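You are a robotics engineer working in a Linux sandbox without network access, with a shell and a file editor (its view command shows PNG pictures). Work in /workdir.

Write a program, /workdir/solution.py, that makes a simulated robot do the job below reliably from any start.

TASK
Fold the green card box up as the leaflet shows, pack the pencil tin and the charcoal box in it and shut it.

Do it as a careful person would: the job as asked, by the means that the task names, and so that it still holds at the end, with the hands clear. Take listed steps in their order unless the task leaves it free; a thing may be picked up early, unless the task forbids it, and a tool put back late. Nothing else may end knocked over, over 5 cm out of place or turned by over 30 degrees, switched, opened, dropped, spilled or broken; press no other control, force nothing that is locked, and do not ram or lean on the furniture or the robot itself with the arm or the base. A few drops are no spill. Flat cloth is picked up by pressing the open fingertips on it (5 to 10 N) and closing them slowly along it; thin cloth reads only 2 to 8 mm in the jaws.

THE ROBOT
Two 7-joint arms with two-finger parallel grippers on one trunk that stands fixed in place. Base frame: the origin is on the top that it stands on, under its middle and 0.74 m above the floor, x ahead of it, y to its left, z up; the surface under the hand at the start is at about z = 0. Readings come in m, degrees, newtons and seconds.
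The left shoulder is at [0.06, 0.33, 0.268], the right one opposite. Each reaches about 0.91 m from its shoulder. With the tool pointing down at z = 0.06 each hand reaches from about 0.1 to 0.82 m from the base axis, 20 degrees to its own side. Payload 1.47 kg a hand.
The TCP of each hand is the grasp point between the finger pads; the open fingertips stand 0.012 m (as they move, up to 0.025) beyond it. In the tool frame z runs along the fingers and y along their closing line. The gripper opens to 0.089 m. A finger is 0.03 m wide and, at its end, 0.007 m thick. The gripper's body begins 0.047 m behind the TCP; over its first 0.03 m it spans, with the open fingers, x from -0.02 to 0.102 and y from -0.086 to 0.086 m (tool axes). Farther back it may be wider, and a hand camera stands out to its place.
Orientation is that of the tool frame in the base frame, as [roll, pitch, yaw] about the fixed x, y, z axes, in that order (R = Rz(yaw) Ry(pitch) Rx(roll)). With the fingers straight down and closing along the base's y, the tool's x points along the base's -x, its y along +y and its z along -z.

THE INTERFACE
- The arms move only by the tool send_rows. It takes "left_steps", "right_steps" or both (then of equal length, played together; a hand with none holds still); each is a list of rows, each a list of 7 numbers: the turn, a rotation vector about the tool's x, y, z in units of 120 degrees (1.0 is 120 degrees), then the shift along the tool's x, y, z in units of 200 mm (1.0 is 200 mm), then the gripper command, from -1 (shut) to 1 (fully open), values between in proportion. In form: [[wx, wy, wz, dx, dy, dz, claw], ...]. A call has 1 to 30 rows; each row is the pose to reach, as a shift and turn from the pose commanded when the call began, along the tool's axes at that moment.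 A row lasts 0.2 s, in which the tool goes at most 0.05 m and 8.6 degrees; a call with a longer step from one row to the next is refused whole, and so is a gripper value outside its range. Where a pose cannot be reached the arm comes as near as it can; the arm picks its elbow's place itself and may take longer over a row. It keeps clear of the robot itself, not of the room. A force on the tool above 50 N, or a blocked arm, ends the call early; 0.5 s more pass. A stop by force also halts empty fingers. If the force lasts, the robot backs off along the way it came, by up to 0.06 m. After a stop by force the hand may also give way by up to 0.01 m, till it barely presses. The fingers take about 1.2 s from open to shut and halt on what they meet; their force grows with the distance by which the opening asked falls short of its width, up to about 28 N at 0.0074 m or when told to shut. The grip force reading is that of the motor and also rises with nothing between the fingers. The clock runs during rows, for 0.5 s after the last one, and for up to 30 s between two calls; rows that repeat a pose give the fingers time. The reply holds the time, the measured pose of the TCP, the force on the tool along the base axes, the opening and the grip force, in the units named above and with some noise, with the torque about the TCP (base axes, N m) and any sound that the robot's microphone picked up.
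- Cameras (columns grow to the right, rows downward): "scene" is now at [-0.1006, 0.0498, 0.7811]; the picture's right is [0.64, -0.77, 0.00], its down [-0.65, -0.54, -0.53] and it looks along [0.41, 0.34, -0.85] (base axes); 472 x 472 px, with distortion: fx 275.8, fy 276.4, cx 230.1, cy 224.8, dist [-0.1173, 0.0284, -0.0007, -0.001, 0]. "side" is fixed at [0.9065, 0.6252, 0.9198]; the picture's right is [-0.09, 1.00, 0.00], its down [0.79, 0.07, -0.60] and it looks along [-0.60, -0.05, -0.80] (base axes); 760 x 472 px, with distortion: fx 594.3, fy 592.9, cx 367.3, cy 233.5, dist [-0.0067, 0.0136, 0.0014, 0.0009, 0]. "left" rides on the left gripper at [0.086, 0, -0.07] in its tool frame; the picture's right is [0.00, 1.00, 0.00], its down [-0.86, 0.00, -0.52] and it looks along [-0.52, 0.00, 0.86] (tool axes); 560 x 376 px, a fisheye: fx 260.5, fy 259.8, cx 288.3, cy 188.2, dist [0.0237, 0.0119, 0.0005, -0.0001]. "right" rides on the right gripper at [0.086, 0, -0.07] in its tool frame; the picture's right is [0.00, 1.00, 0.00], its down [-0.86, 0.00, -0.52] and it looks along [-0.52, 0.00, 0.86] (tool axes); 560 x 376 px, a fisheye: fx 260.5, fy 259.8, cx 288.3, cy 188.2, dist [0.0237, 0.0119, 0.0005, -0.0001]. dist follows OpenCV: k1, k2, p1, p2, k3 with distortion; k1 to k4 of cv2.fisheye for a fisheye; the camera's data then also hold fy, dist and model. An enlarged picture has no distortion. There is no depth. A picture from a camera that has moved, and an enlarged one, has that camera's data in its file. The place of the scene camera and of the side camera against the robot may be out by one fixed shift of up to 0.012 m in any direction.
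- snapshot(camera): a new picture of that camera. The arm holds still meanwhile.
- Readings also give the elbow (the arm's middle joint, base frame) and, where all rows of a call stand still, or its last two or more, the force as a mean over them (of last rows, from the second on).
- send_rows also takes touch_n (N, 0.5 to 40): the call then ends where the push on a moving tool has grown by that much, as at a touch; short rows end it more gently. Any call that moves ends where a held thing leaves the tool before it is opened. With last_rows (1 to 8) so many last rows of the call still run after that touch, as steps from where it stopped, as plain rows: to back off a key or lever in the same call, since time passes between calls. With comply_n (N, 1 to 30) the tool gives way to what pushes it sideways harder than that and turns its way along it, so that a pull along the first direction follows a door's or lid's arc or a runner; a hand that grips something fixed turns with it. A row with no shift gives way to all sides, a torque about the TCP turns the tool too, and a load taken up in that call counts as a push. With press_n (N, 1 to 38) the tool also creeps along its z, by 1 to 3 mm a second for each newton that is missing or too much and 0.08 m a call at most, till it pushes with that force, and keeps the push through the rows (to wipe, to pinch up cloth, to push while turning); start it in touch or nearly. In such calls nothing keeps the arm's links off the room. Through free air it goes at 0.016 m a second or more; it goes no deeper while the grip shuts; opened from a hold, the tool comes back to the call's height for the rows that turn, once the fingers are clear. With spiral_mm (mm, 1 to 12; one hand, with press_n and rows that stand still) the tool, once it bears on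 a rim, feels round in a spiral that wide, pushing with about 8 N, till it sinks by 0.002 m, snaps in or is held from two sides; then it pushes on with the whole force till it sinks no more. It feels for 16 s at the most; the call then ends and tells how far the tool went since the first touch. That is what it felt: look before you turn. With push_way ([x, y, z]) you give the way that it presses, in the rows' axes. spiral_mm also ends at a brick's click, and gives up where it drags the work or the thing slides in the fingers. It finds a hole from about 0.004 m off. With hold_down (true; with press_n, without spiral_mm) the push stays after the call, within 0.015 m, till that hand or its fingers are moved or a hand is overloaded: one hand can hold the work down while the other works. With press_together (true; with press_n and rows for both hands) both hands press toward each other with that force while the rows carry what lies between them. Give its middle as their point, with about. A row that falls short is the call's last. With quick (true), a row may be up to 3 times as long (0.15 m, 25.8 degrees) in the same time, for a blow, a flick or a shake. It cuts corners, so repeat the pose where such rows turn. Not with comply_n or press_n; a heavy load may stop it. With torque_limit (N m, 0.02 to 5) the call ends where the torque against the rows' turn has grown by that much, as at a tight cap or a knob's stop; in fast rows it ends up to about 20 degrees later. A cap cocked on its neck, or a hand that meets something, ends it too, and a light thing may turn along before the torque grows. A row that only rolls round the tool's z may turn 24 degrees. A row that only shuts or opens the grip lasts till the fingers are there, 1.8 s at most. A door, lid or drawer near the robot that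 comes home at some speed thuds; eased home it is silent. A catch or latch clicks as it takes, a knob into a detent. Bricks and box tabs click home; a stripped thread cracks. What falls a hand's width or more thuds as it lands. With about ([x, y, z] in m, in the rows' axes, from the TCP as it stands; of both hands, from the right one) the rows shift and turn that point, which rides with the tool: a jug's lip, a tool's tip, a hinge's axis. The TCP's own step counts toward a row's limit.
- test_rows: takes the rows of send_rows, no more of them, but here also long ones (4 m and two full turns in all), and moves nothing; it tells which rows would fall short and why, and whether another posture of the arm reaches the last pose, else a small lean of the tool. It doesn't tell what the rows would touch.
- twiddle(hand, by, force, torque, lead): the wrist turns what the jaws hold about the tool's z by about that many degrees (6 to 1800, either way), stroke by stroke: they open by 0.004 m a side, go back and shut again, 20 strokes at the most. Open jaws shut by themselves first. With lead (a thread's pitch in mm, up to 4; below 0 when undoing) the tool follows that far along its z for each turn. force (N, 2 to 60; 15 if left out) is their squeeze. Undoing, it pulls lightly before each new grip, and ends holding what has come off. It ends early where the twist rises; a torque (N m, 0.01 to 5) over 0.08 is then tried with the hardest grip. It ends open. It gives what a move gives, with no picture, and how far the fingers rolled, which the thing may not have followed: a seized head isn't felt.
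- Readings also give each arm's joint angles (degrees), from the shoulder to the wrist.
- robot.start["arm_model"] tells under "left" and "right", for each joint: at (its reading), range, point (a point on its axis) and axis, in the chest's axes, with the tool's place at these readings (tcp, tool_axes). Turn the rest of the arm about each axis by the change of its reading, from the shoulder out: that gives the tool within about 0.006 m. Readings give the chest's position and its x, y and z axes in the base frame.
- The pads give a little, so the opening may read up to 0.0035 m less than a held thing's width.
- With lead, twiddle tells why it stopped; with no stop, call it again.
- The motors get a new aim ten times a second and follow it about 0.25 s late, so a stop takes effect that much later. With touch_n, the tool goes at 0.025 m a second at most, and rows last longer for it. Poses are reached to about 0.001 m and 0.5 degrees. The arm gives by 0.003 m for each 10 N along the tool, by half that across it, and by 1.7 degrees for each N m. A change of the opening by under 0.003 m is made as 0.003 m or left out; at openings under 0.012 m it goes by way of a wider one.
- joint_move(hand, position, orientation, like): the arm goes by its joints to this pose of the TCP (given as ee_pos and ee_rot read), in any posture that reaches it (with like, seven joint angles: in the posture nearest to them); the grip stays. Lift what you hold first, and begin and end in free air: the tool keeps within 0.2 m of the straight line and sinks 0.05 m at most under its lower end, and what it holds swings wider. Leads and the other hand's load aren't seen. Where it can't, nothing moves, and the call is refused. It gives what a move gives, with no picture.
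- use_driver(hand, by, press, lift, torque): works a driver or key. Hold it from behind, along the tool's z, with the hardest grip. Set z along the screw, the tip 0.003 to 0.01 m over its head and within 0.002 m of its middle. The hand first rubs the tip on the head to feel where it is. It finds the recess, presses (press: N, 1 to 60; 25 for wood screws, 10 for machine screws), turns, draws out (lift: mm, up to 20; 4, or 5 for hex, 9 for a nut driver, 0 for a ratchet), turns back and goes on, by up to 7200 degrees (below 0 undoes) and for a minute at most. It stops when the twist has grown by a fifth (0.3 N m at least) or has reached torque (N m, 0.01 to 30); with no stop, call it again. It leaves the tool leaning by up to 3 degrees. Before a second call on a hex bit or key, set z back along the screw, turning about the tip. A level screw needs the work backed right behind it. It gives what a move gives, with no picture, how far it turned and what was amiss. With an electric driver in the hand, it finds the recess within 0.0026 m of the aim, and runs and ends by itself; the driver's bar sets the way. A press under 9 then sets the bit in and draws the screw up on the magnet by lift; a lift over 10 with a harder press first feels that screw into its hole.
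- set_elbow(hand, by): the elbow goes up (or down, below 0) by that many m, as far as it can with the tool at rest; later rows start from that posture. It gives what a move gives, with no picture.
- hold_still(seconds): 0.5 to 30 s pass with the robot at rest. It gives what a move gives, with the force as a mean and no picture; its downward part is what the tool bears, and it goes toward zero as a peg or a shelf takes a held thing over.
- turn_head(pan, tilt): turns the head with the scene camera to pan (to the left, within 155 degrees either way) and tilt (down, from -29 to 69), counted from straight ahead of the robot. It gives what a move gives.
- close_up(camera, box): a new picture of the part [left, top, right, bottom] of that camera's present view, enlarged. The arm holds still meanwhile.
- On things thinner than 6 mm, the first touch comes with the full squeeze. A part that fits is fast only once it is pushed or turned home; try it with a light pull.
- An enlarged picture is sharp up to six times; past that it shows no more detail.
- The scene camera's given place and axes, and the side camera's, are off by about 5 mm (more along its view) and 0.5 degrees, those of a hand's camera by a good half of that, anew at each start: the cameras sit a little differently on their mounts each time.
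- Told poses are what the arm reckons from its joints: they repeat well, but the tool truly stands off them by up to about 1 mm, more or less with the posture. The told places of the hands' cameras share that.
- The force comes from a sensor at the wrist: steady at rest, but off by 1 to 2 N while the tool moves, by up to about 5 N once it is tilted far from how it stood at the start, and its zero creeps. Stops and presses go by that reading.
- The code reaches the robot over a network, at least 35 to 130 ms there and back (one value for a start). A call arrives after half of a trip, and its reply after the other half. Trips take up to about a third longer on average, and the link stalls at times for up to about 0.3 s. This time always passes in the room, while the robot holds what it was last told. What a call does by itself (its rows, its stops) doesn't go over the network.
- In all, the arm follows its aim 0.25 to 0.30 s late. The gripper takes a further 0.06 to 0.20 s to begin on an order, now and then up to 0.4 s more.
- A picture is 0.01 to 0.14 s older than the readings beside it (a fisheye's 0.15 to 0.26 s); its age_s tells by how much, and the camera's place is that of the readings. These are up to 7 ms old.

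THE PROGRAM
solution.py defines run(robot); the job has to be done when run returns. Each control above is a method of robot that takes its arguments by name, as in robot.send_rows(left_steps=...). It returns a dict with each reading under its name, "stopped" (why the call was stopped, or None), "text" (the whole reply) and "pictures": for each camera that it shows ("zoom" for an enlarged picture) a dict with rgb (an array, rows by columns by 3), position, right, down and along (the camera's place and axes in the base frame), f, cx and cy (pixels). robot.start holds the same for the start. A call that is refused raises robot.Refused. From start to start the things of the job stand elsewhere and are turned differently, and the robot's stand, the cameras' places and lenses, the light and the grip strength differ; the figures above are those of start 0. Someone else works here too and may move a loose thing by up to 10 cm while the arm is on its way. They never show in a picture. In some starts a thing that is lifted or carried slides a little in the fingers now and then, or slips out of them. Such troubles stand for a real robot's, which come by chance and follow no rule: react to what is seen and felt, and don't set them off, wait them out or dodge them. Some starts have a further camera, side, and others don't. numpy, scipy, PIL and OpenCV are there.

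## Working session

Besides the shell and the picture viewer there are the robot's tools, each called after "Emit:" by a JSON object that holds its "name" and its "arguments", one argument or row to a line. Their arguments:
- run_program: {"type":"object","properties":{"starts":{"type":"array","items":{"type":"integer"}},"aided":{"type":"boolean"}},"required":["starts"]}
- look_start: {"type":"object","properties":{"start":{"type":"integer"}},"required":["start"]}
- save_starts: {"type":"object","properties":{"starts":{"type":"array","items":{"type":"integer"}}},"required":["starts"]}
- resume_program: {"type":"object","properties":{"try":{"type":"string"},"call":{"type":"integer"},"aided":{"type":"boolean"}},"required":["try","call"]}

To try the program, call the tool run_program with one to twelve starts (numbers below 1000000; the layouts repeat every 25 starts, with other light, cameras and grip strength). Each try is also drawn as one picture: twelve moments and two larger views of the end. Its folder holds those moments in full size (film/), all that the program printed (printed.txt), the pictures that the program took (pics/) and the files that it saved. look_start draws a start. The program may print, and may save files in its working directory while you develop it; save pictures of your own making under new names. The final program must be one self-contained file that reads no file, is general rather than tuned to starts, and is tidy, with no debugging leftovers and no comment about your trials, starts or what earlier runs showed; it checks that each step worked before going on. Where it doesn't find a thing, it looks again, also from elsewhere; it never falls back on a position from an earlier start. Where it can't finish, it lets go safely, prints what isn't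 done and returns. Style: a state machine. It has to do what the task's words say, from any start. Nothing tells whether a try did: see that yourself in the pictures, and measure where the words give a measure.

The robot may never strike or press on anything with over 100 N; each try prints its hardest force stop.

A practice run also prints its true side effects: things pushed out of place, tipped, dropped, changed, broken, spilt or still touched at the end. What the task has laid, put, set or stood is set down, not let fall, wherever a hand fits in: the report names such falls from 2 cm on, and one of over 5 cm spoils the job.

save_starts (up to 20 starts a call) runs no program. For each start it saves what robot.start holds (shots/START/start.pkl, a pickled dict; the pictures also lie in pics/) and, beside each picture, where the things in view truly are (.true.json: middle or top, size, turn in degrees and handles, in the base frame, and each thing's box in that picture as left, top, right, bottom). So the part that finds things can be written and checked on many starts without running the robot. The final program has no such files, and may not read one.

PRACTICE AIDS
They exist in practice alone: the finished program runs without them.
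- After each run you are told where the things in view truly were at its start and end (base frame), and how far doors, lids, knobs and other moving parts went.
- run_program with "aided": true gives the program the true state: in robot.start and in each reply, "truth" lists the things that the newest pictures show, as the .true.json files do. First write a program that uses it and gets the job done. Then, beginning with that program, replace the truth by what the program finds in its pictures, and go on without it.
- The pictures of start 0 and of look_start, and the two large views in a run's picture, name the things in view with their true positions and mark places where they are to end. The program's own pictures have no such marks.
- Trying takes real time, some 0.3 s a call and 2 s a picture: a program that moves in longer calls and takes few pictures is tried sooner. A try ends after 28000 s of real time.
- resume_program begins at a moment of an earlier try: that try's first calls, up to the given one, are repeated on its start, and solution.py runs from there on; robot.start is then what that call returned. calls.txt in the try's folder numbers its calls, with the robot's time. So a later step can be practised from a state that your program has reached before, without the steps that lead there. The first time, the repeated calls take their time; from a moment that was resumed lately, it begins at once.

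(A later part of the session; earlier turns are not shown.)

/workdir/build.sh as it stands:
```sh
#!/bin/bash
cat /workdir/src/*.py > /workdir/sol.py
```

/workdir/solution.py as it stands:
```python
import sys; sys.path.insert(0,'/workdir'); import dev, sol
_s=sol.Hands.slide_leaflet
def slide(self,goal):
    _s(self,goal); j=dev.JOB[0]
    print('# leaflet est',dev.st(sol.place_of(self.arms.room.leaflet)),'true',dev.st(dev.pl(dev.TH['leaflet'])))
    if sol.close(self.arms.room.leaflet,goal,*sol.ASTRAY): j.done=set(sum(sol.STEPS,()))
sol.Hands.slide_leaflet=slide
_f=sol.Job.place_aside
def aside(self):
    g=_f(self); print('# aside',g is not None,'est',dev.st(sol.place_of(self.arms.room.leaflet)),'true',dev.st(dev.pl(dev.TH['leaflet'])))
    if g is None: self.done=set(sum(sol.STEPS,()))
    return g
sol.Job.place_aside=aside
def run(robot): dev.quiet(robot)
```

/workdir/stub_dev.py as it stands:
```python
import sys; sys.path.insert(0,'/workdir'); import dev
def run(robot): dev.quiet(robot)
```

```bash
cd /workdir && cat src/52_fit.py src/55_eyes.py
```

```text
# ---------------------------------------------------------------------------------- the card's edges in pictures

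# A state lists the box's place, the angles of its creases, and each hand camera's turn and shift on its mount.
PLACE, ANGLES = slice(0, 3), slice(3, 3 + len(PANELS))
MOUNT = {hand: slice(ANGLES.stop + 6 * k, ANGLES.stop + 6 * k + 6) for k, hand in enumerate(HANDS)}
CREASE = {name: ANGLES.start + k for k, name in enumerate(PANELS)}
SPREADS = np.r_[0.005, 0.005, 1.5, 1e-3, [1.2] * (len(PANELS) - 1), [0.35, 0.35, 0.35, 0.003, 0.003, 0.006] * 2]
HAND_BODY_ROW = 352


class Outline:
    """The borders of both faces of all panels as the blank lies flat, and a chart of it in millimetres."""

    def __init__(self):
        self.chart, parts = np.zeros((540, 300), np.uint8), []
        for k, (_, _, outline) in enumerate(PANELS.values()):
            cv2.fillPoly(self.chart, [np.round(16 * (1000 * outline[:, :2] + (150, 200))).astype(np.int32)], k + 1, shift=4)
            points, along = rim(outline, 0.007)
            outward = np.cross(along, UP) * np.sign(np.cross(outline, np.roll(outline, -1, 0))[:, 2].sum())
            parts += [(np.full(len(points), k), points + z * UP, along, outward) for z in (0, CARD)]
        self.panel, self.points, self.along, self.outward = map(np.concatenate, zip(*parts))
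        self.cut = self.panel_at(self.points + 0.0014 * self.outward) < 0

    def panel_at(self, points):
        column, row = np.moveaxis(np.round(1000 * points[..., :2] + (150, 200)).clip(0, (299, 539)).astype(int), -1, 0)
        return self.chart[row, column].astype(int) - 1

    def hits(self, poses, eye, points):
        """For each panel and each point, at what part of the way from the eye to the point the ray meets that panel."""
        inverse = np.linalg.inv(poses)
        start, end = apply(inverse, eye[None]), apply(inverse, points)
        part = (CARD / 2 - start[..., 2]) / (end[..., 2] - start[..., 2] + 1e-12)
        met = self.panel_at(start + part[..., None] * (end - start)) == np.arange(len(poses))[:, None]
        return np.where(met & (part > 0), part, np.inf)

    def placed(self, state, rows=slice(None)):
        """The panels' poses and these border points in the base frame."""
        poses = flat(state[PLACE]) @ panel_poses(dict(zip(PANELS, state[ANGLES])))
        return poses, apply(poses[self.panel[rows]], self.points[rows, None])[:, 0]

    def in_view(self, state, eye, balls, rows):
        """Those of these border points where green should end as seen from the eye, and a step across the edge at each."""
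        poses, points = self.placed(state, rows)
        R, ray, distance = poses[self.panel[rows], :3, :3], unit(points - eye), norm(points - eye)
        along, outward = ((R @ ways[rows, :, None])[..., 0] for ways in (self.along, self.outward))
        through, across = R[..., 2] * (CARD - 2 * self.points[rows, 2:]), unit(np.cross(ray, along))
        brown = self.cut[rows] & (dot(outward, ray) < 0)
        step = across * (np.sign(dot(across, np.where(brown[:, None], through, outward))) * distance * 0.011)[:, None]
        keep = (brown | (dot(through, ray) > 0)) & (abs(dot(ray, along)) < 0.95) & ~hidden(eye, points, balls)
        wide = brown & (abs(dot(through, across)) > 0.006 * distance)
        before, at, beyond = (self.hits(poses, eye, points + k * step) for k in (-1, 0, 1))
        at[self.panel[rows], np.arange(len(rows))] = np.inf
        keep &= np.isfinite(before).any(0) & (wide | ~np.isfinite(beyond).any(0)) & (at.min(0) > 1 - 0.0005 / distance)
        return rows[keep], points[keep], along[keep], step[keep]


OUTLINE = Outline()


def camera_of(shot, state):
    if not shot.hand:
        return shot.told
    return shot.told @ pose(spin(state[MOUNT[shot.hand]][:3]), state[MOUNT[shot.hand]][3:])


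def match(shot, state, reach, rows=np.arange(len(OUTLINE.panel))):
    """The border points that the picture should show, the way across each edge, and how many pixels off it is found."""
    shot.camera = camera_of(shot, state)
    rows, points, along, step = OUTLINE.in_view(state, shot.camera[:3, 3], shot.balls, rows)
    pixels, inside = shot.project(points)
    tangent = unit(shot.project(points + 0.001 * along)[0] - pixels)
    normal = tangent[:, ::-1] * [1, -1]
    normal *= np.sign(dot(normal, shot.project(points + step)[0] - pixels))[:, None]
    offsets = np.arange(-reach - 2, reach + 2.1, 0.5)
    red, green, _ = shot.sample(pixels[:, None, None] + offsets[:, None, None] * normal[:, None, None]
                                + np.array([-1.5, 0, 1.5])[:, None] * tangent[:, None, None]).mean(-1)
    redness, excess = np.log(red / green), red - green
    card = red < 0.98 * green + 7
    valid = card[:, :-8] & (redness[:, 7:-1] > redness[:, :-8] + 0.12) & (~card[:, 7:-1] | (red[:, 7:-1] > red[:, :-8] + 3))
    rise = (excess[:, 6:-2] - excess[:, 2:-6]) / (green[:, 4:-4] + 20)
    peak = np.argmax(valid * rise / (1 + (offsets[4:-4] / reach) ** 2), 1)
    near = abs(np.arange(rise.shape[1]) - peak[:, None]) <= 3
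    slope = near * np.maximum(excess[:, 5:-3] - excess[:, 3:-5], 0) ** 2 + 1e-9
    off = np.where(valid.any(1), (slope * offsets[4:-4]).sum(1) / slope.sum(1), np.inf)
    keep = inside & (pixels[:, 1] < HAND_BODY_ROW) & (np.isfinite(off) | (green.mean(1) > 24))
    return rows[keep], normal[keep], off[keep]


def cover(shots, state):
    """How much more green than other colour the card's silhouette covers in the pictures."""
    rows, total = np.nonzero(OUTLINE.points[:, 2] == 0)[0], 0.0
    points, starts = OUTLINE.placed(state, rows)[1], np.nonzero(np.diff(OUTLINE.panel[rows]))[0] + 1
    for shot in shots:
        chart = shot.chart("card")[::4, ::4]
        silhouette = np.zeros(chart.shape, np.uint8)
        for ring in np.split(np.round(shot.project(points, camera_of(shot, state))[0] / 4).astype(np.int32), starts):
            cv2.fillPoly(silhouette, [ring], 1)
        total += (chart * silhouette).sum() / 8
    return total


class Fit:
    """The state that best suits the pictures and a prior, its covariance, and which expected edges were found."""

    def __init__(self, shots, state, covariance, reaches=(14, 9, 6, 4, 3, 3)):
        prior, information = state, np.linalg.inv(covariance)
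        for reach in reaches:
            matches = [match(shot, state, reach) for shot in shots]

            def positions(x):
                return np.concatenate([dot(shot.project(OUTLINE.placed(x, rows)[1], camera_of(shot, x))[0], normal)
                                       for shot, (rows, normal, _) in zip(shots, matches)])

            here = positions(state)
            J = np.array([(positions(state + change) - here) / change.sum() for change in np.diag(SPREADS / 50)]).T
            off = np.concatenate([found for _, _, found in matches])
            trust = np.concatenate([np.full(len(rows), 3 / max(1, len(rows) / 30)) for rows, _, _ in matches]) * np.isfinite(off)
            off, change = np.nan_to_num(off, posinf=99), 0 * state
            for scale in (1, 0.5, 0.3):
                weights = trust / (1 + ((off - J @ change) / (scale * reach)) ** 2) ** 2
                total = information + J.T * weights @ J
                change = np.linalg.solve(total, J.T * weights @ off + information @ (prior - state))
            state = state + change
        self.state, self.covariance = state, np.linalg.inv(total)
        self.panel = OUTLINE.panel[np.concatenate([rows for rows, _, _ in matches])]
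        self.found = abs(off - J @ change) < 1.6
        self.score = self.found.sum() - 0.7 * (~self.found).sum() + cover(shots, state)
        self.spreads = np.sqrt(np.diag(self.covariance))

    def sure(self):
        return self.found.sum() > 30 and self.found.mean() > 0.5

    def count(self, name):
        """How many points of a panel's border were found, and how many were missed."""
        mine = self.panel == CREASE[name] - ANGLES.start
        return (mine & self.found).sum(), (mine & ~self.found).sum()


def family(name):
    """A panel and all that hang on it."""
    return [name] + [member for child, (parent, _, _) in PANELS.items() if parent == name for member in family(child)]


def sets_of(name):
    """The creases that work on this one moves, and the angles at which they may be left."""
    if name in ("back wall", "lid"):
        return ["back wall", "lid"], list(itertools.product(range(0, 91, 5), range(0, 96, 5)))
    if name == "front wall":
        rolled = ((0, 0), (45, 0), (45, 45), (84, 95))
        return family(name), [(angle, *rest) for angle in range(0, 94, 3) for rest in rolled]
    if name.endswith("side"):
        return family(name), [(angle, bent, bent) for angle in range(-4, 110, 4) for bent in (0, -10, -20, -30, -40)]
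    return [name], [(angle,) for angle in range(-10, 120, 3)]


def swing(shots, state, name):
    """The state with the creases of that step at the angles that suit the pictures best."""
    names, angles = sets_of(name)
    rows = np.nonzero(np.isin(OUTLINE.panel + ANGLES.start, [CREASE[member] for member in family(names[0])]))[0]
    states = np.tile(state, (len(angles), 1))
    states[:, [CREASE[member] for member in names]] = angles
    scores = np.array([cover(shots, x) for x in states])
    best = np.argsort(-scores)[:50]
    for i in best:
        off = np.concatenate([match(shot, states[i], 4, rows)[2] for shot in shots])
        scores[i] += (1.5 / (1 + (off / 2.5) ** 2) - 0.5).sum()
    return states[best[np.argmax(scores[best])]]

# ---------------------------------------------------------------------------------- keeping track

ROUGH, FINE = 0.004, 0.0013


def page_points(scale, spacing=0.03):
    return rim(LEAFLET.mean(0) + (LEAFLET - LEAFLET.mean(0)) * scale, spacing)[0]


def item_shape(name):
    length, width, height = ITEMS[name]
    on = [rim(rectangle(length - inset, width - inset, z), spacing)[0]
          for inset, z, spacing in ((0.008, height, 0.014), (0.008, 0.005, 0.035), (0.028, height, 0.01))]
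    return np.vstack(on), rim(rectangle(length + 0.026, width + 0.026, height / 2), 0.02)[0]


def card_shape(angles):
    edge = np.nonzero(OUTLINE.cut & (OUTLINE.points[:, 2] == 0))[0][::4]
    beside = OUTLINE.points[edge] + 0.012 * OUTLINE.outward[edge]
    return card_points(angles, 0.08, inset=0.004), beside[(OUTLINE.panel_at(beside) < 0) & (max(angles.values()) < 10)]


def near_edge(shots):
    """A pose on the table's edge behind the robot, with y across the table."""
    def step(lines):
        strips = [[(x, side * y, 0) for x in np.arange(-0.9, 0.9, 0.04) for y in (0.008, 0.025)] for side in (1, -1)]
        table, floor = (sum(shot.evidence("table", apply(flat(lines), strip)) for shot in shots) for strip in strips)
        return (np.maximum(table, 0) * np.maximum(-floor, 0)).sum(-1)

    lines = np.array([place_of(flat((0, 0, yaw)) @ shift(y=-back)) for yaw in range(-180, 1, 2) for back in np.arange(0.05, 0.5, 0.01)])
    lines = lines[apply(np.linalg.inv(flat(lines)), list(SHOULDER.values()))[..., 1].min(-1) > 0.04]
    scores = in_parts(step, lines, 300)
    return flat(lines[scores > 0.97 * scores.max()].mean(0)) if scores.max() > 6 else None


def page_border(shots, places, widths=(0.003, 0.006)):
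    """For each place of the leaflet, how much of its page's border the pictures show there."""
    points, along = rim(LEAFLET, 0.015)
    outward = np.cross(along, unit(np.cross(*np.diff(LEAFLET[:3], axis=0))))
    inside, outside = (np.array([shot.evidence("leaflet", apply(flat(places), points + side * width * outward))
                                 for shot in shots for width in widths]) for side in (-1, 1))
    return (np.maximum(inside, 0) * np.maximum(-outside, 0)).sum(0).mean(-1) / len(widths)


def fit_page(shots, place, reach=(0.03, 5)):
    """The leaflet's place near this one that suits the pictures best, and how much of its border they show."""
    for step in ((0.015, 5), (0.005, 1.5), (0.0015, 0.5)):
        places = grid(place, reach, step)
        scores = in_parts(lambda part: page_border(shots, part, np.array([0.5, 1]) * (step[0] + 0.004)), places, 500)
        place, reach = places[np.argmax(scores)], step
    return place, scores.max()


def find_leaflet(shots, others, table):
    """The leaflet's place, or None: a white page on the table that faces the robot and has green pictures on it.
    It is sought in these shots; the others help to tell what is found."""
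    places = table_places(table, 0.04, range(0, 360, 15))
    places = places[(Room.to_robot(apply(flat(places), page_points(1, 0.1))).min(-1) > 0.03) & (dot(flat(places)[:, :3, 1], places * [1, 1, 0]) > 0)]
    shape = np.vstack([page_points(scale, 0.05) for scale in (0.94, 0.75, 0.5)]), page_points(1.1)
    pictures, found = np.vstack([page_points(scale, 0.015) for scale in np.arange(0.1, 0.9, 0.1)]), []
    for place, white in locate(shots, "leaflet", shape, places, (0.04, 15), 6):
        place, border = fit_page(shots, place, (0.045, 10))
        if 0.04 < max((shot.evidence("card", apply(flat(place), pictures)) > 0).mean() for shot in shots) < 0.5:
            found.append((place, border + 0.3 * white + fit_page(others, place)[1]))
    place, score = max(found, key=lambda entry: entry[1], default=(None, 0))
    return place if score > 0.65 else None


class Eyes:
    """What is known of the box and the loose things, and the looks that keep it up to date."""

    def __init__(self, arms):
        self.arms, arms.clutter = arms, self.solid_points
        self.place, self.angles, self.items = None, dict.fromkeys(PANELS, 0.0), {}
        self.mounts, self.covariance = np.zeros(12), np.diag(SPREADS ** 2)
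        self.taken, self.tied, self.page = set(), None, None

    def box(self):
        """The box's pose; while a hand holds it, it goes where that hand goes."""
        if not self.tied:
            return flat(self.place)
        hand, position = self.tied
        return flat(self.place + (self.arms.pose(hand)[:3, 3] - position) * [1, 1, 0])

    def tie(self, hand):
        if self.place is not None:
            self.place = place_of(self.box())
        self.tied = (hand, self.arms.pose(hand)[:3, 3]) if hand else None

    def state(self):
        return np.r_[place_of(self.box()), list(self.angles.values()), self.mounts]

    def knows_camera(self, hand):
        return np.diag(self.covariance)[MOUNT[hand]][3:].max() < 0.0015 ** 2

    def loose(self):
        return {name: place for name, place in self.items.items() if name not in self.taken}

    def solid_points(self, without=None, above=-1.0, spacing=0.03):
        points = [np.array([[9.0, 0, 0.05]])]
        if self.place is not None:
            points.append(apply(self.box(), card_points(self.angles, spacing)))
        points += [apply(flat(place), rim(rectangle(*ITEMS[name]), 0.02)[0]) for name, place in self.loose().items() if name != without]
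        return np.vstack([part[part[:, 2] > above] for part in points])

    # -- taking pictures

    def robot_balls(self):
        """Balls that cover the robot and its load."""
        sets = [fixed_balls(), *map(self.arms.balls, HANDS)]
        if self.arms.loaded:
            sets.append((apply(self.arms.pose(self.arms.loaded), LOAD), np.full(len(LOAD), LOAD_RADIUS)))
        return joined(*sets)

    def with_leaflet(self, balls):
        if not self.arms.room:
            return balls
        page = apply(self.arms.room.leaflet, np.vstack([page_points(scale) for scale in (0.9, 0.7, 0.5, 0.3, 0.1)]))
        return joined(balls, (page, np.full(len(page), 0.024)))

    def shot(self, camera):
        shot = Shot(self.arms.call("snapshot", camera=camera)["pictures"][camera], self.robot_balls(), camera if camera in HANDS else None)
        shot.balls, shot.camera = self.with_leaflet(shot.robot), camera_of(shot, np.r_[np.zeros(ANGLES.stop), self.mounts])
        return shot

    def sight(self, M, points, screens):
        """From 0 to 1, how well the camera of a hand at this pose sees the points."""
        camera = M @ HAND_CAMERA
        x, y, z = coordinates(np.linalg.inv(camera), points)
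        seen = (abs(np.arctan2(x, z)) < 0.95) & (abs(np.arctan2(y, z)) < 0.66) & ~hidden(camera[:3, 3], points, screens)
        return (seen * np.minimum(1, 0.2 / norm(points - camera[:3, 3])) ** 0.5).mean()

    def glance(self, points):
        """Pictures from the hands that see something of the points from where they are."""
        return [self.shot(hand) for hand in HANDS if self.sight(self.arms.pose(hand), points, self.with_leaflet(self.robot_balls())) > 0.12]

    def view(self, points, earlier=()):
        """Takes a free hand to where its camera sees the points well, and otherwise than in the earlier shots."""
        arms, options, count, random = self.arms, [], 400, self.arms.random
        middle, size = points.mean(0), norm(points - points.mean(0)).max()
        for hand in (hand for hand in HANDS if hand != arms.busy):
            now, width, other = polar(hand, arms.aim[hand], arms.joints(hand)), arms.opening[hand], arms.balls(OTHER[hand])
            lean = np.maximum(0, random.uniform(-40, 40, count))
            R = rz(heading(middle - SHOULDER[hand])) @ ry(-lean) @ down(random.uniform(-140, 140, count) * cos(2 * lean))
            aims = middle + random.normal(0, 0.05, (count, 3)) * [1, 1, 0]
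            distance = random.uniform(0.18, 0.3 + size, (count, 1))
            poses = pose(R, aims - distance * (R @ HAND_CAMERA[:3, 2]) - R @ HAND_CAMERA[:3, 3])
            poses = poses[(poses[:, 2, 3] > 0.1) & (poses[:, 2, 3] < TRAVEL_Z)]
            free = arms.clearance(hand, poses, width, self.solid_points(), other if arms.busy else None)
            for M in poses[(free > MARGINS + 0.005).all(-1)]:
                mine = posture(hand, M, width)[:2]
                worth = self.sight(M, points, joined(fixed_balls(), other, mine)) - 0.3 * (apart(mine, other) < MARGINS[-1])
                worth += 0.2 * (self.knows_camera(hand) or any(shot.hand == hand for shot in earlier))
                worth += 0.005 * min([70] + [gap(shot.told, M @ HAND_CAMERA)[1] for shot in earlier if shot.hand])
                options.append((worth - 0.004 * rows_between(now, polar(hand, M, solve(hand, M))), hand, M))
        for _, hand, M in sorted(options, key=lambda option: -option[0])[:20:5]:
            try:
                arms.travel(hand, M, arms.opening[hand])
                return self.shot(hand)
            except Cramped:
                continue
        raise Failed("no hand finds a place to look from")

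    # -- finding things

    def survey(self):
        """Finds the table's edge, the leaflet and the blank with the head's camera, then looks closely at all things."""
        arms, shots = self.arms, [self.shot(camera) for camera in (*HANDS, "scene")]
        pan, tilt = arms.reading["head pan, tilt"]
        for turn in (35, -35, 70, -70, None):
            table = near_edge(shots[2:])
            views = () if table is None else ((shots[2:], shots[:2]), (shots[:2], shots[2:]))
            leaflet = next((place for view in views if (place := find_leaflet(*view, table)) is not None), None)
            if leaflet is not None:
                break
            if turn is None:
                raise Failed("the table and the leaflet are not to be seen")
            arms.call("turn_head", pan=float(np.clip(pan + turn, -150, 150)), tilt=float(min(tilt, 60)))
            shots.append(self.shot("scene"))
        arms.room = Room(table, TABLE_DEPTH, flat(leaflet))
        for shot in shots:
            shot.balls = self.with_leaflet(shot.robot)
        self.page = fit_page(shots[-1:], leaflet)[0]
        self.place_leaflet(shots[:2])
        self.place = locate(shots, "card", card_shape(self.angles), table_places(table, 0.04, range(0, 360, 15)), (0.04, 15), 6)[0][0]
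        arms.room.covers(apply(self.box(), rectangle(0.27, 0.37)))
        self.spot_items(shots)
        shots += self.look_at_box(within=0.0008, shots=shots[:2])
        self.look_at_leaflet([shot for shot in dict.fromkeys(shots) if shot.hand])
        arms.room.home = arms.room.leaflet
        for name in ITEMS:
            if name not in self.items:
                self.find_item(name, shots)

    def place_leaflet(self, shots):
        """Tells whether these pictures from the hands show the leaflet well, and takes its place from them."""
        place, shown = fit_page(shots, place_of(self.arms.room.leaflet))
        if shown > 0.3:
            self.arms.room.leaflet = flat(place)
        return shown > 0.3

    def look_at_leaflet(self, shots=()):
        """Places the leaflet by these pictures from the hands, or else by new ones."""
        for _ in range(3):
            if shots and self.place_leaflet(shots):
                return
            shots = [*shots, self.view(apply(self.arms.room.leaflet, page_points(1)), shots)]

    def follow_leaflet(self):
        """Finds the leaflet after it was moved, first from afar."""
        room, shots = self.arms.room, [self.shot("scene")]
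        place = find_leaflet(shots, shots, np.linalg.inv(room.table))
        if place is not None and not close(flat(place), room.leaflet, 0.05, 10):
            room.leaflet = flat(place)
        self.look_at_leaflet()
        self.page = fit_page([self.shot("scene")], place_of(room.leaflet))[0]

    def watch_leaflet(self):
        """Looks at the leaflet anew if the head's camera no longer sees it where it did."""
        room, shots = self.arms.room, [self.shot("scene")]
        place, shown = fit_page(shots, self.page, (0.105, 30))
        if shown > max(0.2, 0.1 + page_border(shots, self.page)) and not close(flat(place), flat(self.page), 0.02, 4):
            room.leaflet, self.page = room.leaflet if close(flat(place), room.leaflet, 0.03, 5) else flat(place), place
            self.look_at_leaflet()

    def bare(self, points):
        """Whether the table is seen to be bare at these points."""
        shots = [self.shot("scene")]
        for _ in range(3):
            evidence = np.array([shot.evidence("bare wood", points) for shot in shots])
            if (evidence.max(0) > 0).mean() > 0.9 or evidence.any(0).all():
                break
            shots.append(self.view(points[evidence.max(0) <= 0], shots))
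        return (evidence.max(0) > 0).mean() > 0.9

    def track(self, shots, worked, slack):
        """Fits the box to the pictures: from where it should be, else from wherever nearby there is green in its shape."""
        def fit_from(state, slack, loose=(), **options):
            doubt = np.zeros(len(SPREADS))
            doubt[PLACE], doubt[ANGLES], doubt[[CREASE[name] for name in loose]] = slack * SPREADS[PLACE], SPREADS[ANGLES], 5
            return Fit(shots, state, self.covariance + np.diag(doubt ** 2), **options)

        state, creases = self.state(), sets_of(worked)[0] if worked else []
        loose = creases[:1] if worked == "front wall" else creases
        fit = fit_from(state, slack, loose)
        if not fit.sure() or fit.spreads[:2].max() > ROUGH or fit.found.mean() < 0.72:
            places = np.vstack([grid(state[PLACE] + [0, 0, turn], (0.14, 40), (0.02, 10)) for turn in (0, 180)[:1 + (state[ANGLES].max() < 10)]])
            for place, _ in locate(shots, "card", card_shape(self.angles), places, (0.02, 10), 2):
                other = fit_from(np.r_[place, state[PLACE.stop:]], slack + 1, loose)
                fit = other if other.score > fit.score + 8 else fit
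        if worked:
            for start in (fit.state, state):
                other = fit_from(swing(shots, start, worked), slack, creases, reaches=(9, 6, 4, 3, 3))
                fit = other if other.score > fit.score + 6 else fit
                if norm(fit.state[:2] - state[:2]) < 0.005:
                    break
        return fit

    def look_at_box(self, worked=None, within=ROUGH, slack=1.0, shots=None, views=4):
        """Finds the box to within that distance, and the angles of the creases that were worked on. Returns its shots.
        Without further views it only makes the best of what the hands see from where they are."""
        for attempt in range(views + 1):
            points = apply(self.box(), np.vstack([card_points(self.angles, 0.06), card_points(self.angles, 0.008, [worked or "floor"])]))
            shots = shots + [self.view(points, shots)] if attempt else shots or self.glance(points)
            if not shots:
                continue
            fit = self.track(shots, worked, slack)
            if not fit.sure() and attempt and len(shots) > 1 and (last := self.track(shots[-1:], worked, slack)).sure():
                fit, shots = last, shots[-1:]
            if not fit.sure():
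                continue
            self.tie(self.tied and self.tied[0])
            self.place = fit.state[PLACE]
            shown = not worked or (fit.spreads[CREASE[worked]] < 2.5 and fit.count(worked)[0] > max(3, fit.count(worked)[1])
                                   and abs(fit.state[CREASE[worked]] - self.angles[worked]) < 15)
            self.angles.update({name: fit.state[CREASE[name]] for name in (sets_of(worked)[0] if worked else [])})
            if fit.spreads[:2].max() < within and fit.spreads[2] < 500 * within and shown or attempt > 2:
                self.mounts, self.covariance = fit.state[ANGLES.stop:], fit.covariance.copy()
                self.covariance[ANGLES] = self.covariance[:, ANGLES] = 0
                self.spot_items(shots)
                return shots
        if views:
            raise Failed("the box is not to be seen")
        return shots

    def spot_items(self, shots):
        """Takes note of the loose things that these pictures show."""
        for name in ITEMS:
            if name not in self.taken:
                self.spot_item(name, shots, self.items.get(name), 0.72, 0.72)

    def spot_item(self, name, shots, near=None, least=0.52, least_there=0.05):
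        """Tells whether one of the pictures shows the thing, near that place or anywhere, and takes note of it.
        Right at that place a lesser likeness will do, as glare may wash out a part of it."""
        room, found = self.arms.room, []
        places = table_places(np.linalg.inv(room.table), 0.02, range(0, 180, 30)) if near is None else grid(near, (0.14, 90), (0.02, 30))
        places = places[(room.to_leaflet(places * [1, 1, 0]) > 0.015) & (room.to_robot(places * [1, 1, 0]) > 0.01)]
        for shot in shots:
            eye = shot.camera[:3, 3]
            if len(steep := places[norm(places[:, :2] - eye[:2]) < 1.6 * eye[2]]):
                place, score = locate([shot], name, item_shape(name), steep, (0.02, 30), 3)[0]
                there = near is not None and close(flat(place), flat(near), 0.015, 12)
                if score > (least_there if there else least):
                    found.append((score - 0.3 * norm(eye - place * [1, 1, 0]), place))
        if found:
            place = max(found, key=lambda entry: entry[0])[1]
            self.items[name] = place + [0, 0, 180 * round((self.items.get(name, place)[2] - place[2]) / 180)]
            room.covers(apply(flat(place), rectangle(*ITEMS[name][:2])))
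        return bool(found)

    def refind_item(self, name, hand):
        """Looks for a thing under this hand, where it should be, and else all over the table."""
        shots = [self.shot(hand)]
        if not self.spot_item(name, shots, self.items[name]):
            self.find_item(name, shots)

    def find_item(self, name, shots):
        """Looks for a thing all over the table, each time at the nearest part that the pictures haven't shown."""
        room, last = self.arms.room, self.items.get(name, self.place) * [1, 1, 0]
        spots = table_places(np.linalg.inv(room.table), 0.03, [0])
        spots = spots[(room.to_furniture(spots) > 0.03) & (room.to_robot(spots) > 0.02)]
        for _ in range(7):
            if self.spot_item(name, shots):
                return
            shown = sum(shot.evidence("anything", spots) * np.minimum(1, 0.3 / norm(spots - shot.camera[:3, 3])) ** 2 for shot in shots)
            spot = spots[np.argmin(norm(spots - last) + 0.5 * np.minimum(shown, 2))]
            shots = shots + [self.view(spots[norm(spots - spot) < 0.12], shots)]
        raise Failed(f"the {name} is not to be seen")
```

```bash
cd /workdir && cat src/70_job.py; cat dev.py
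```

```text
# ---------------------------------------------------------------------------------- the state machine

STEPS = (("right side", "left side"), ("right back ear", "left back ear"), ("right front ear", "left front ear"),
         ("front wall",), ("right wing", "left wing"), ("flap",), ("back wall",), ("pencil tin",), ("charcoal box",), ("lid",))
GOOD_ANGLES = {"side": (81, 98), "ear": (86, 112), "wing": (86, 106), "flap": (45, 80), "back wall": (32, 75),
               "front wall": (82, 97), "lid": (174, 190)}
TRIES, MOVES = 6, 60


class Job:
    """Each state is a method that does its part and returns the next state."""

    def __init__(self, robot):
        self.arms = Arms(robot)
        self.eyes = Eyes(self.arms)
        self.hands = Hands(self.arms, self.eyes)
        self.done, self.worked, self.surveyed = set(), None, False
        self.failures, self.moves, self.leaflet_goal = 0, 0, None

    def remaining(self):
        return [names for group in STEPS if (names := [name for name in group if name not in self.done])]

    def survey(self):
        for hand in HANDS:
            self.arms.lift(hand, TRAVEL_Z)
        self.eyes.survey()
        self.leaflet_goal = self.place_aside()
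        self.surveyed = True
        return self.choose

    def place_aside(self):
        """Where the leaflet is to stand meanwhile, if it leaves too little room anywhere on the table."""
        room = self.arms.room
        if roomy_places(room, ENOUGH + 0.002):
            return None
        for along in (0.25, -0.25, 0.35, -0.35, 0.45, -0.45):
            goal = pose(p=along * room.table[0, :3]) @ room.leaflet
            foot = apply(goal, np.vstack([rim(LEAFLET_FOOT * scale, 0.02)[0] for scale in (1.1, 0.7, 0.3)]))
            if (room.to_leaflets_way(self.eyes.solid_points(), goal).min() > 0.02 and room.to_robot(foot).min() > 0.05
                    and roomy_places(room.with_leaflet_at(goal), AMPLE - 0.004) > 30 and self.eyes.bare(foot[room.to_leaflet(foot) > 0.05])):
                room.covers(foot)
                return goal
        return None

    def shift_leaflet(self):
        self.hands.slide_leaflet(self.leaflet_goal)
        return self.moved

    def choose(self):
        """Picks the next step and where to do it."""
        if not self.remaining():
            self.eyes.watch_leaflet()
            self.leaflet_goal = self.arms.room.home
        if self.leaflet_goal is not None and not close(self.arms.room.leaflet, self.leaflet_goal, *ASTRAY):
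            return self.shift_leaflet
        self.leaflet_goal = None
        if not self.remaining():
            return self.finish
        (now, *later), eyes, hands = self.remaining(), self.eyes, self.hands
        eyes.watch_leaflet()
        station = find_station(self.arms.room, eyes.angles, eyes.loose(), place_of(eyes.box()), now, sum(later, []))
        hands.begin(station, BERTHS[self.failures % len(BERTHS)])
        if hands.obstacle():
            state = self.clear
        elif len(station.route) > 1:
            state = self.shift_box
        else:
            state = self.pack if station.name in ITEMS else self.crease
        if (state != self.crease or not hands.holds_for(station)) and hands.release():
            eyes.look_at_box(slack=2)
            return self.choose
        return state

    def clear(self):
        """Puts a loose thing out of the way."""
        self.park(self.hands.obstacle(), HANDS)
        return self.moved

    def shift_box(self):
        hands, route = self.hands, self.hands.station.route
        if len(wall_grips(self.eyes.angles)):
            hands.slide(route)
            self.eyes.look_at_box()
        else:
            goal = route[np.argmin(np.r_[(norm(route[:, :2] - route[0, :2]) < 0.08) & (abs(route[:, 2] - route[0, 2]) < 20), False]) - 1]
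            if abs(goal[2] - route[0, 2]) < 5 or not hands.nudge(goal):
                hands.drag(goal)
        return self.moved

    def moved(self):
        self.moves += 1
        if self.moves > MOVES:
            raise Failed("things don't come to lie where they should")
        return self.choose

    def crease(self):
        hands, station = self.hands, self.hands.station
        self.worked = station.name
        if station.name in ("back wall", "lid"):
            (hands.lid if station.name == "lid" else hands.back_wall)(station)
        else:
            hands.hold(station)
            {"ear": hands.ear, "wall": hands.front_wall}.get(station.name.split()[-1], hands.fold)(station)
        return self.check

    def check(self):
        """Looks whether the crease of the last step stands as it should."""
        name, result = self.hands.station.name, self.hands.station.stage.result
        self.eyes.angles.update(result)
        self.eyes.look_at_box(self.worked)
        low, high = GOOD_ANGLES.get(name) or GOOD_ANGLES[name.split()[-1]]
        angle = self.eyes.angles[name] + (name == "lid") * self.eyes.angles["back wall"]
        if not low <= angle <= high:
            raise Failed(f"the {name} stands at {angle:.0f} degrees")
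        if name in ("front wall", "lid"):
            self.eyes.angles.update(result)
        return self.step_done

    def pack(self):
        hands, name, hand = self.hands, self.hands.station.name, self.hands.station.hands[WORKING]
        grasps = item_grasps(name, (0, 8, -8))
        packed = np.array([shift(y=PACKED_Y[name], z=CARD) @ flat((0, 0, turn)) @ grasps for turn in (0, 180)])
        there = self.arms.room.fit(hand, hands.box() @ packed, 0.06)[2]
        free = np.minimum(np.minimum(hands.grasp_room(name, hand, grasps, self.eyes.items[name][None])[0], there.max(0)), ENOUGH)
        i = np.argmax(free)
        if free[i] < 0.004:
            self.park(name, [hand])
            return self.moved
        hands.pick(name, hand, grasps[i])
        hands.put_in_box(name, packed[np.argmax(there[:, i]), i])
        return self.step_done

    def park(self, name, takers):
        """Moves a loose thing to where it is in nobody's way and one of these hands can take it up."""
        hands, room, eyes = self.hands, self.arms.room, self.eyes
        start, grasps = eyes.items[name], item_grasps(name, (0, 8, -8, 15, -15, 30, -30))
        places = np.array([(x, y, start[2] + turn) for x in np.arange(-0.2, 0.8, 0.03) for y in np.arange(-0.9, 0.9, 0.03)
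                           for turn in range(0, 360, 30)])
        corners = apply(flat(places), rectangle(*ITEMS[name][:2]))
        places = places[np.minimum(room.on_table(corners), room.to_furniture(corners)).min(-1) > 0.03]
        free = np.max([in_parts(lambda part: hands.grasp_room(name, taker, grasps[:2], part).max(1), places) for taker in takers], 0)
        places, free = places[free > AMPLE], free[free > AMPLE]
        away = np.minimum(hands.station.room_for(name, places), near_item(name, places, eyes.solid_points(without=name)))
        places, free, away = (part[away > hands.berth + 0.015] for part in (places, free, away))
        bare = eyes.shot("scene").evidence("bare wood", apply(flat(places), rim(rectangle(0.14, 0.08), 0.02)[0])).mean(-1)
        cost = (norm((places - start) * [1, 1, 0]) + 0.0005 * abs(wrap(places[:, 2] - start[2])) - 0.15 * bare
                + 3 * np.maximum(0.16 - away, 0) + 5 * np.maximum(0.05 - free, 0))
        options = []
        for hand in HANDS:
            free = np.minimum(hands.grasp_room(name, hand, grasps, start[None])[0], ENOUGH)
            detour = 0.6 * (behind_mast(hand, places) != behind_mast(hand, start))
            for i in np.argsort(-free, kind="stable")[:min(4, (free > 0).sum())]:
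                there = in_parts(lambda part: hands.grasp_room(name, hand, grasps[i, None], part)[:, 0], places)
                options += [(cost[k] + detour[k] + cramped(free[i]) + cramped(there[k]) + 0.005 * i, hand, i, k) for k in np.nonzero(there > ENOUGH)[0]]
        if not options:
            return self.make_way(name)
        _, hand, i, k = min(options)
        hands.pick(name, hand, grasps[i])
        return hands.put(name, flat(places[k]) @ grasps[i], places[k])

    def make_way(self, name):
        """Slides the box away from a loose thing that no hand can get at."""
        room, eyes = self.arms.room, self.eyes
        area = Map(room, eyes.angles, eyes.loose(), eyes.place, 0.2, 15)
        near = near_items(card_points(eyes.angles, 0.03), {name: eyes.items[name]}, area.places)
        route = area.route(np.argmin(area.cost + 10 * np.maximum(0.1 - near, 0)))
        if len(route) < 2 or not len(wall_grips(eyes.angles)):
            raise Failed(f"found no way to move the {name}")
        self.hands.begin(Station(room, eyes.angles, name, Stage({}, []), HANDS, route[-1:]))
        self.hands.slide(route)
        eyes.look_at_box()

    def step_done(self):
        self.done.add(self.hands.station.name)
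        self.worked, self.failures, self.moves = None, 0, 0
        self.arms.room.caution, self.arms.room.setbacks = 0.0, []
        return self.choose

    def after(self, failure):
        """The state that follows a failure."""
        harmless = isinstance(failure, (Changed, Cramped))
        self.moves += 2 * harmless
        self.failures += not harmless or self.moves > MOVES
        if isinstance(failure, Cramped) and self.surveyed:
            self.arms.room.caution = (self.arms.room.caution + 0.006) % 0.02
            self.arms.room.setbacks.append(self.hands.station)
        return self.recover if self.failures < TRIES else self.finish if self.failures == TRIES else None

    def recover(self):
        """Hands off, then a fresh look."""
        self.let_go()
        if not self.surveyed:
            return self.survey
        self.eyes.taken &= self.done
        self.eyes.look_at_box(self.worked, slack=2)
        return self.choose

    def let_go(self):
        arms = self.arms
        if arms.loaded:
            self.hands.unload()
        for hand in HANDS:
            if not self.hands.holding or hand != self.hands.holding[0]:
                arms.aim[hand] = arms.pose(hand)
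                if arms.reading[f"{hand}_grip_force"] > 10 and arms.width(hand) > 0.0005:
                    arms.grip(hand, arms.width(hand) + 0.015)
                arms.lift(hand, 0.12)
        self.hands.release()
        self.eyes.tie(None)
        arms.busy = None

    def finish(self):
        self.let_go()


def run(robot):
    job = Job(robot)
    state = job.survey
    while state:
        try:
            state = state()
        except Failed as failure:
            print(f"Trouble: {failure}.")
            state = job.after(failure)
    missing = sum(job.remaining(), [])
    if job.surveyed and not close(job.arms.room.leaflet, job.arms.room.home, *ASTRAY):
        missing.append("putting the leaflet back")
    print(f"Not done: {', '.join(missing)}." if missing else "The box is folded, packed and shut.")
"""development wrapper: logging, aided eyes, pickles for resuming"""
import sys,os,pickle,time,inspect,traceback
sys.path.insert(0,'/workdir')
import numpy as np, sol
from sol import *
from geo import boxpose
np.set_printoptions(precision=3,suppress=True,linewidth=250)
TH={}; N=[0]; JOB=[None]; T0=time.time()
NAME={'lid flap':'flap','right lid wing':'right wing','left lid wing':'left wing'}
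def note(r):
    for t in r.get('truth') or []: TH[t['name'].replace('green card box ','')]=t
def true_angles(): return {NAME.get(n,n):t['now'] for n,t in TH.items() if 'now' in t}
def true_place():
    c,a=boxpose(TH); y=TH['green card box']['yaw']; a=np.degrees(a)
    return np.array([*c,y+np.clip(wrap(a-y),-.5,.5)])
def pl(t): return np.array([*t['centre'][:2],t['yaw']])
ab=lambda n:''.join(w[0] for w in n.split()).upper()
last={}
def changed():
    out=[]
    for n,v in sorted(true_angles().items()):
        if abs(v-last.get(n,0))>0.9: out.append(f'{ab(n)}={v:.0f}'); last[n]=v
    return ' '.join(out)
def st(p): return f"({p[0]*1000:.0f},{p[1]*1000:.0f},{p[2]:.1f})"
_call=Arms.call
def call(self,control,**k):
    r=_call(self,control,**k); N[0]+=1; note(r)
    fr=[f for f in inspect.stack(0) if f.filename.endswith('sol.py')]
    who=[f for f in fr if f.function not in('call','move','wait','grip','lift','follow','arrive','shot','straighten','glance','<listcomp>')]
    tag='<'.join(f.function for f in who[:2])+f':{who[0].lineno}' if who else ''
    h=[x for x in HANDS if x+'_steps' in k]; s=f"  {N[0]} t={self.reading['time']:.0f} {control[:4]} {tag}"
    if h: LAST[0]=h[0]
    h=LAST[0]; j=JOB[0]
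    if j and j.eyes.place is not None and control in('send_rows','hold_still'):
        Bi=np.linalg.inv(j.eyes.box()); M=self.pose(h); w=self.width(h); t=apply(Bi@M,[tip_offset(w)])[0]*1000
        el=norm(posture(h,M,w)[0]-self.balls(h)[0]).max()*1000
        s+=f" {h[0]} tip={np.round(t,1)} F={np.round(Bi[:3,:3]@self.force(h),1)} w={w*1000:.1f}"+(f" el={el:.0f}" if el>40 else '')
        if self.busy and self.busy!=h: s+=f" O={np.round(Bi[:3,:3]@self.force(self.busy)).astype(int)}"
    if TH: s+=' '+changed()
    for kk in r:
        if 'out of reach' in kk or kk=='heard': s+=f' !!{kk[:12]} {str(r[kk])[:70]}'
    if r.get('stopped') and 'as much as' not in r['stopped']: s+=' STOP '+r['stopped'][11:90]
    print(s); return r
LAST=['left']
Arms.call=call
_shot=Eyes.shot
def shot(self,camera):
    s=_shot(self,camera); s.n=N[0]; return s
Eyes.shot=shot
_track=Eyes.track
def track(self,shots,worked,slack):
    t=time.process_time(); before=(self.state(),self.covariance.copy()); fit=_track(self,shots,worked,slack)
    pickle.dump(dict(shots=[(s.n,s.picture,s.balls,s.hand) for s in shots],prior=before,worked=worked,slack=slack,truth=dict(TH),fit=fit.state),open(f'trk_{N[0]:03d}_{len(shots)}.pkl','wb'))
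    print(f"  {N[0]} trk {''.join((s.hand or 's')[0] for s in shots)} {st(fit.state)} n={fit.found.sum()} f={fit.found.mean():.2f} sd={fit.spreads[:2].max()*1000:.1f},{fit.spreads[2]:.2f}",*[f"{ab(w)}={fit.state[CREASE[w]]:.0f}~{fit.spreads[CREASE[w]]:.1f}{tuple(map(int,fit.count(w)))}" for w in (sol.sets_of(worked)[0][:2] if worked else [])],f"{time.process_time()-t:.0f}s")
    return fit
Eyes.track=track
_look=Eyes.look_at_box
def look(self,*a,**k):
    r=_look(self,*a,**k)
    if TH:
        d=place_of(np.linalg.inv(flat(true_place()))@self.box()); ta=true_angles()
        print(f"  {N[0]} ERR {st(d)}",*[f"{ab(n)}{self.angles[n]-v:+.0f}" for n,v in ta.items() if abs(self.angles[n]-v)>3.5],*[n[0]+st(ierr(self,n)) for n in self.loose() if n in TH and norm(ierr(self,n)[:2])>.005])
    return r
Eyes.look_at_box=look
def ierr(e,n):
    d=place_of(np.linalg.inv(flat(pl(TH[n])))@flat(e.items[n])); d[2]=(d[2]+90)%180-90; return d
_spot=Eyes.spot_item
def spot(self,name,shots,near=None,*a):
    r=_spot(self,name,shots,near,*a)
    if inspect.stack(0)[1].function!='spot_items':
        pickle.dump(dict(shots=[(s.n,s.picture,s.balls,s.hand,s.camera) for s in shots],name=name,near=near,truth=dict(TH)),open(f'itm_{N[0]:03d}.pkl','wb'))
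        print(f"  {N[0]} item {name[0]} {st(self.items[name]) if r else 'none'}",*(['ERR',st(ierr(self,name)),f"z={TH[name]['centre'][2]*1000:.0f} tilt={TH[name].get('tilt')}"] if r and name in TH else []))
    return r
Eyes.spot_item=spot
LF=[]
_watch=Eyes.watch_leaflet
def watch(self):
    before=self.page; _watch(self)
    if 'leaflet' in TH:
        t=pl(TH['leaflet']); moved=not LF or (t!=LF[-1]).any(); LF.append(t); L=lambda a,b:st(place_of(np.linalg.inv(flat(a))@flat(b)))
        if moved or before is not self.page: print(f"# LEAFLET {N[0]} moved {L(LF[0],t)} err {L(t,place_of(self.arms.room.leaflet))}",'updated'*(before is not self.page))
    elif before is not self.page: print('# LEAFLET updated',N[0],st(self.page-before))
Eyes.watch_leaflet=watch
def dump(job,state):
    a=job.arms; keepers=(a.robot,a.reading); a.robot=None; a.reading={k:v for k,v in a.reading.items() if k!='pictures'}
    pickle.dump((job,state.__name__,N[0],dict(TH)),open(f'job_{N[0]:03d}.pkl','wb')); a.robot,a.reading=keepers
def main(robot,eyes=None,resume=None,until=None,tries=None,hook=None):
    note(robot.start)
    if eyes: sol.Eyes=eyes
    if tries: sol.TRIES=tries
    if resume:
        job,name,N[0],th=pickle.load(open(resume,'rb')); TH.update({**th,**TH}); job.arms.robot=robot; state=getattr(job,name)
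    else: job=Job(robot); state=job.survey
    JOB[0]=job
    if hook: state=hook(job) or state
    while state:
        name=state.__name__; S=job.hands.station
        if name=='choose': dump(job,state)
        elif S and name in('crease','pack','shift_box','clear'):
            print(f"# {N[0]} t={job.arms.reading['time']:.0f} {name} {job.hands.obstacle() or ''} [{S.name}] v{[x.needs[0].points[0].tolist() for x in STAGES[S.name]].index(S.stage.needs[0].points[0].tolist())} by {S.hands[1]} room={S.room*1000:.0f} at {st(place_of(job.eyes.box()))}"+(f" -> {st(S.place)}" if len(S.route)>1 else ''))
        elif name=='shift_leaflet': print(f"# {N[0]} shift_leaflet {st(place_of(job.arms.room.leaflet))} -> {st(place_of(job.leaflet_goal))}",*(['true',st(pl(TH['leaflet']))] if 'leaflet' in TH else []))
        if until and (until in job.done or until==name): break
        try:
            state=state()
            if name=='check': print('# OK',S.name,round(job.eyes.angles[S.name]),*(['true',round(true_angles().get(S.name,-1))] if TH else []))
        except Failed as f:
            print(f'# TROUBLE at {N[0]} in {name}:',f); state=job.after(f)
        except Exception:
            print('# CRASH',traceback.format_exc()[-900:]); break
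    print('# END missing',sum(job.remaining(),[]),f"t={job.arms.reading['time']:.0f} calls={N[0]} wall={time.time()-T0:.0f} cpu={time.process_time():.0f}",*(['leaflet',st(LF[-1]-LF[0])] if LF else []))
def quiet(robot,**k):
    """full log to a file, only the headlines to the report"""
    import io,contextlib
    with open('log.txt','w',buffering=1) as f, contextlib.redirect_stdout(f): main(robot,**k)
    L=[l.strip() for l in open('log.txt') if l.startswith(('# TROUBLE','# END','# CRASH'))]
    print('\n'.join(x[:120] for x in L[-4:]))
```

```bash
cd /workdir && ./build.sh && cp -r src src_ctx14 && cp stub_dev.py solution.py
```

```text
(no output)
```

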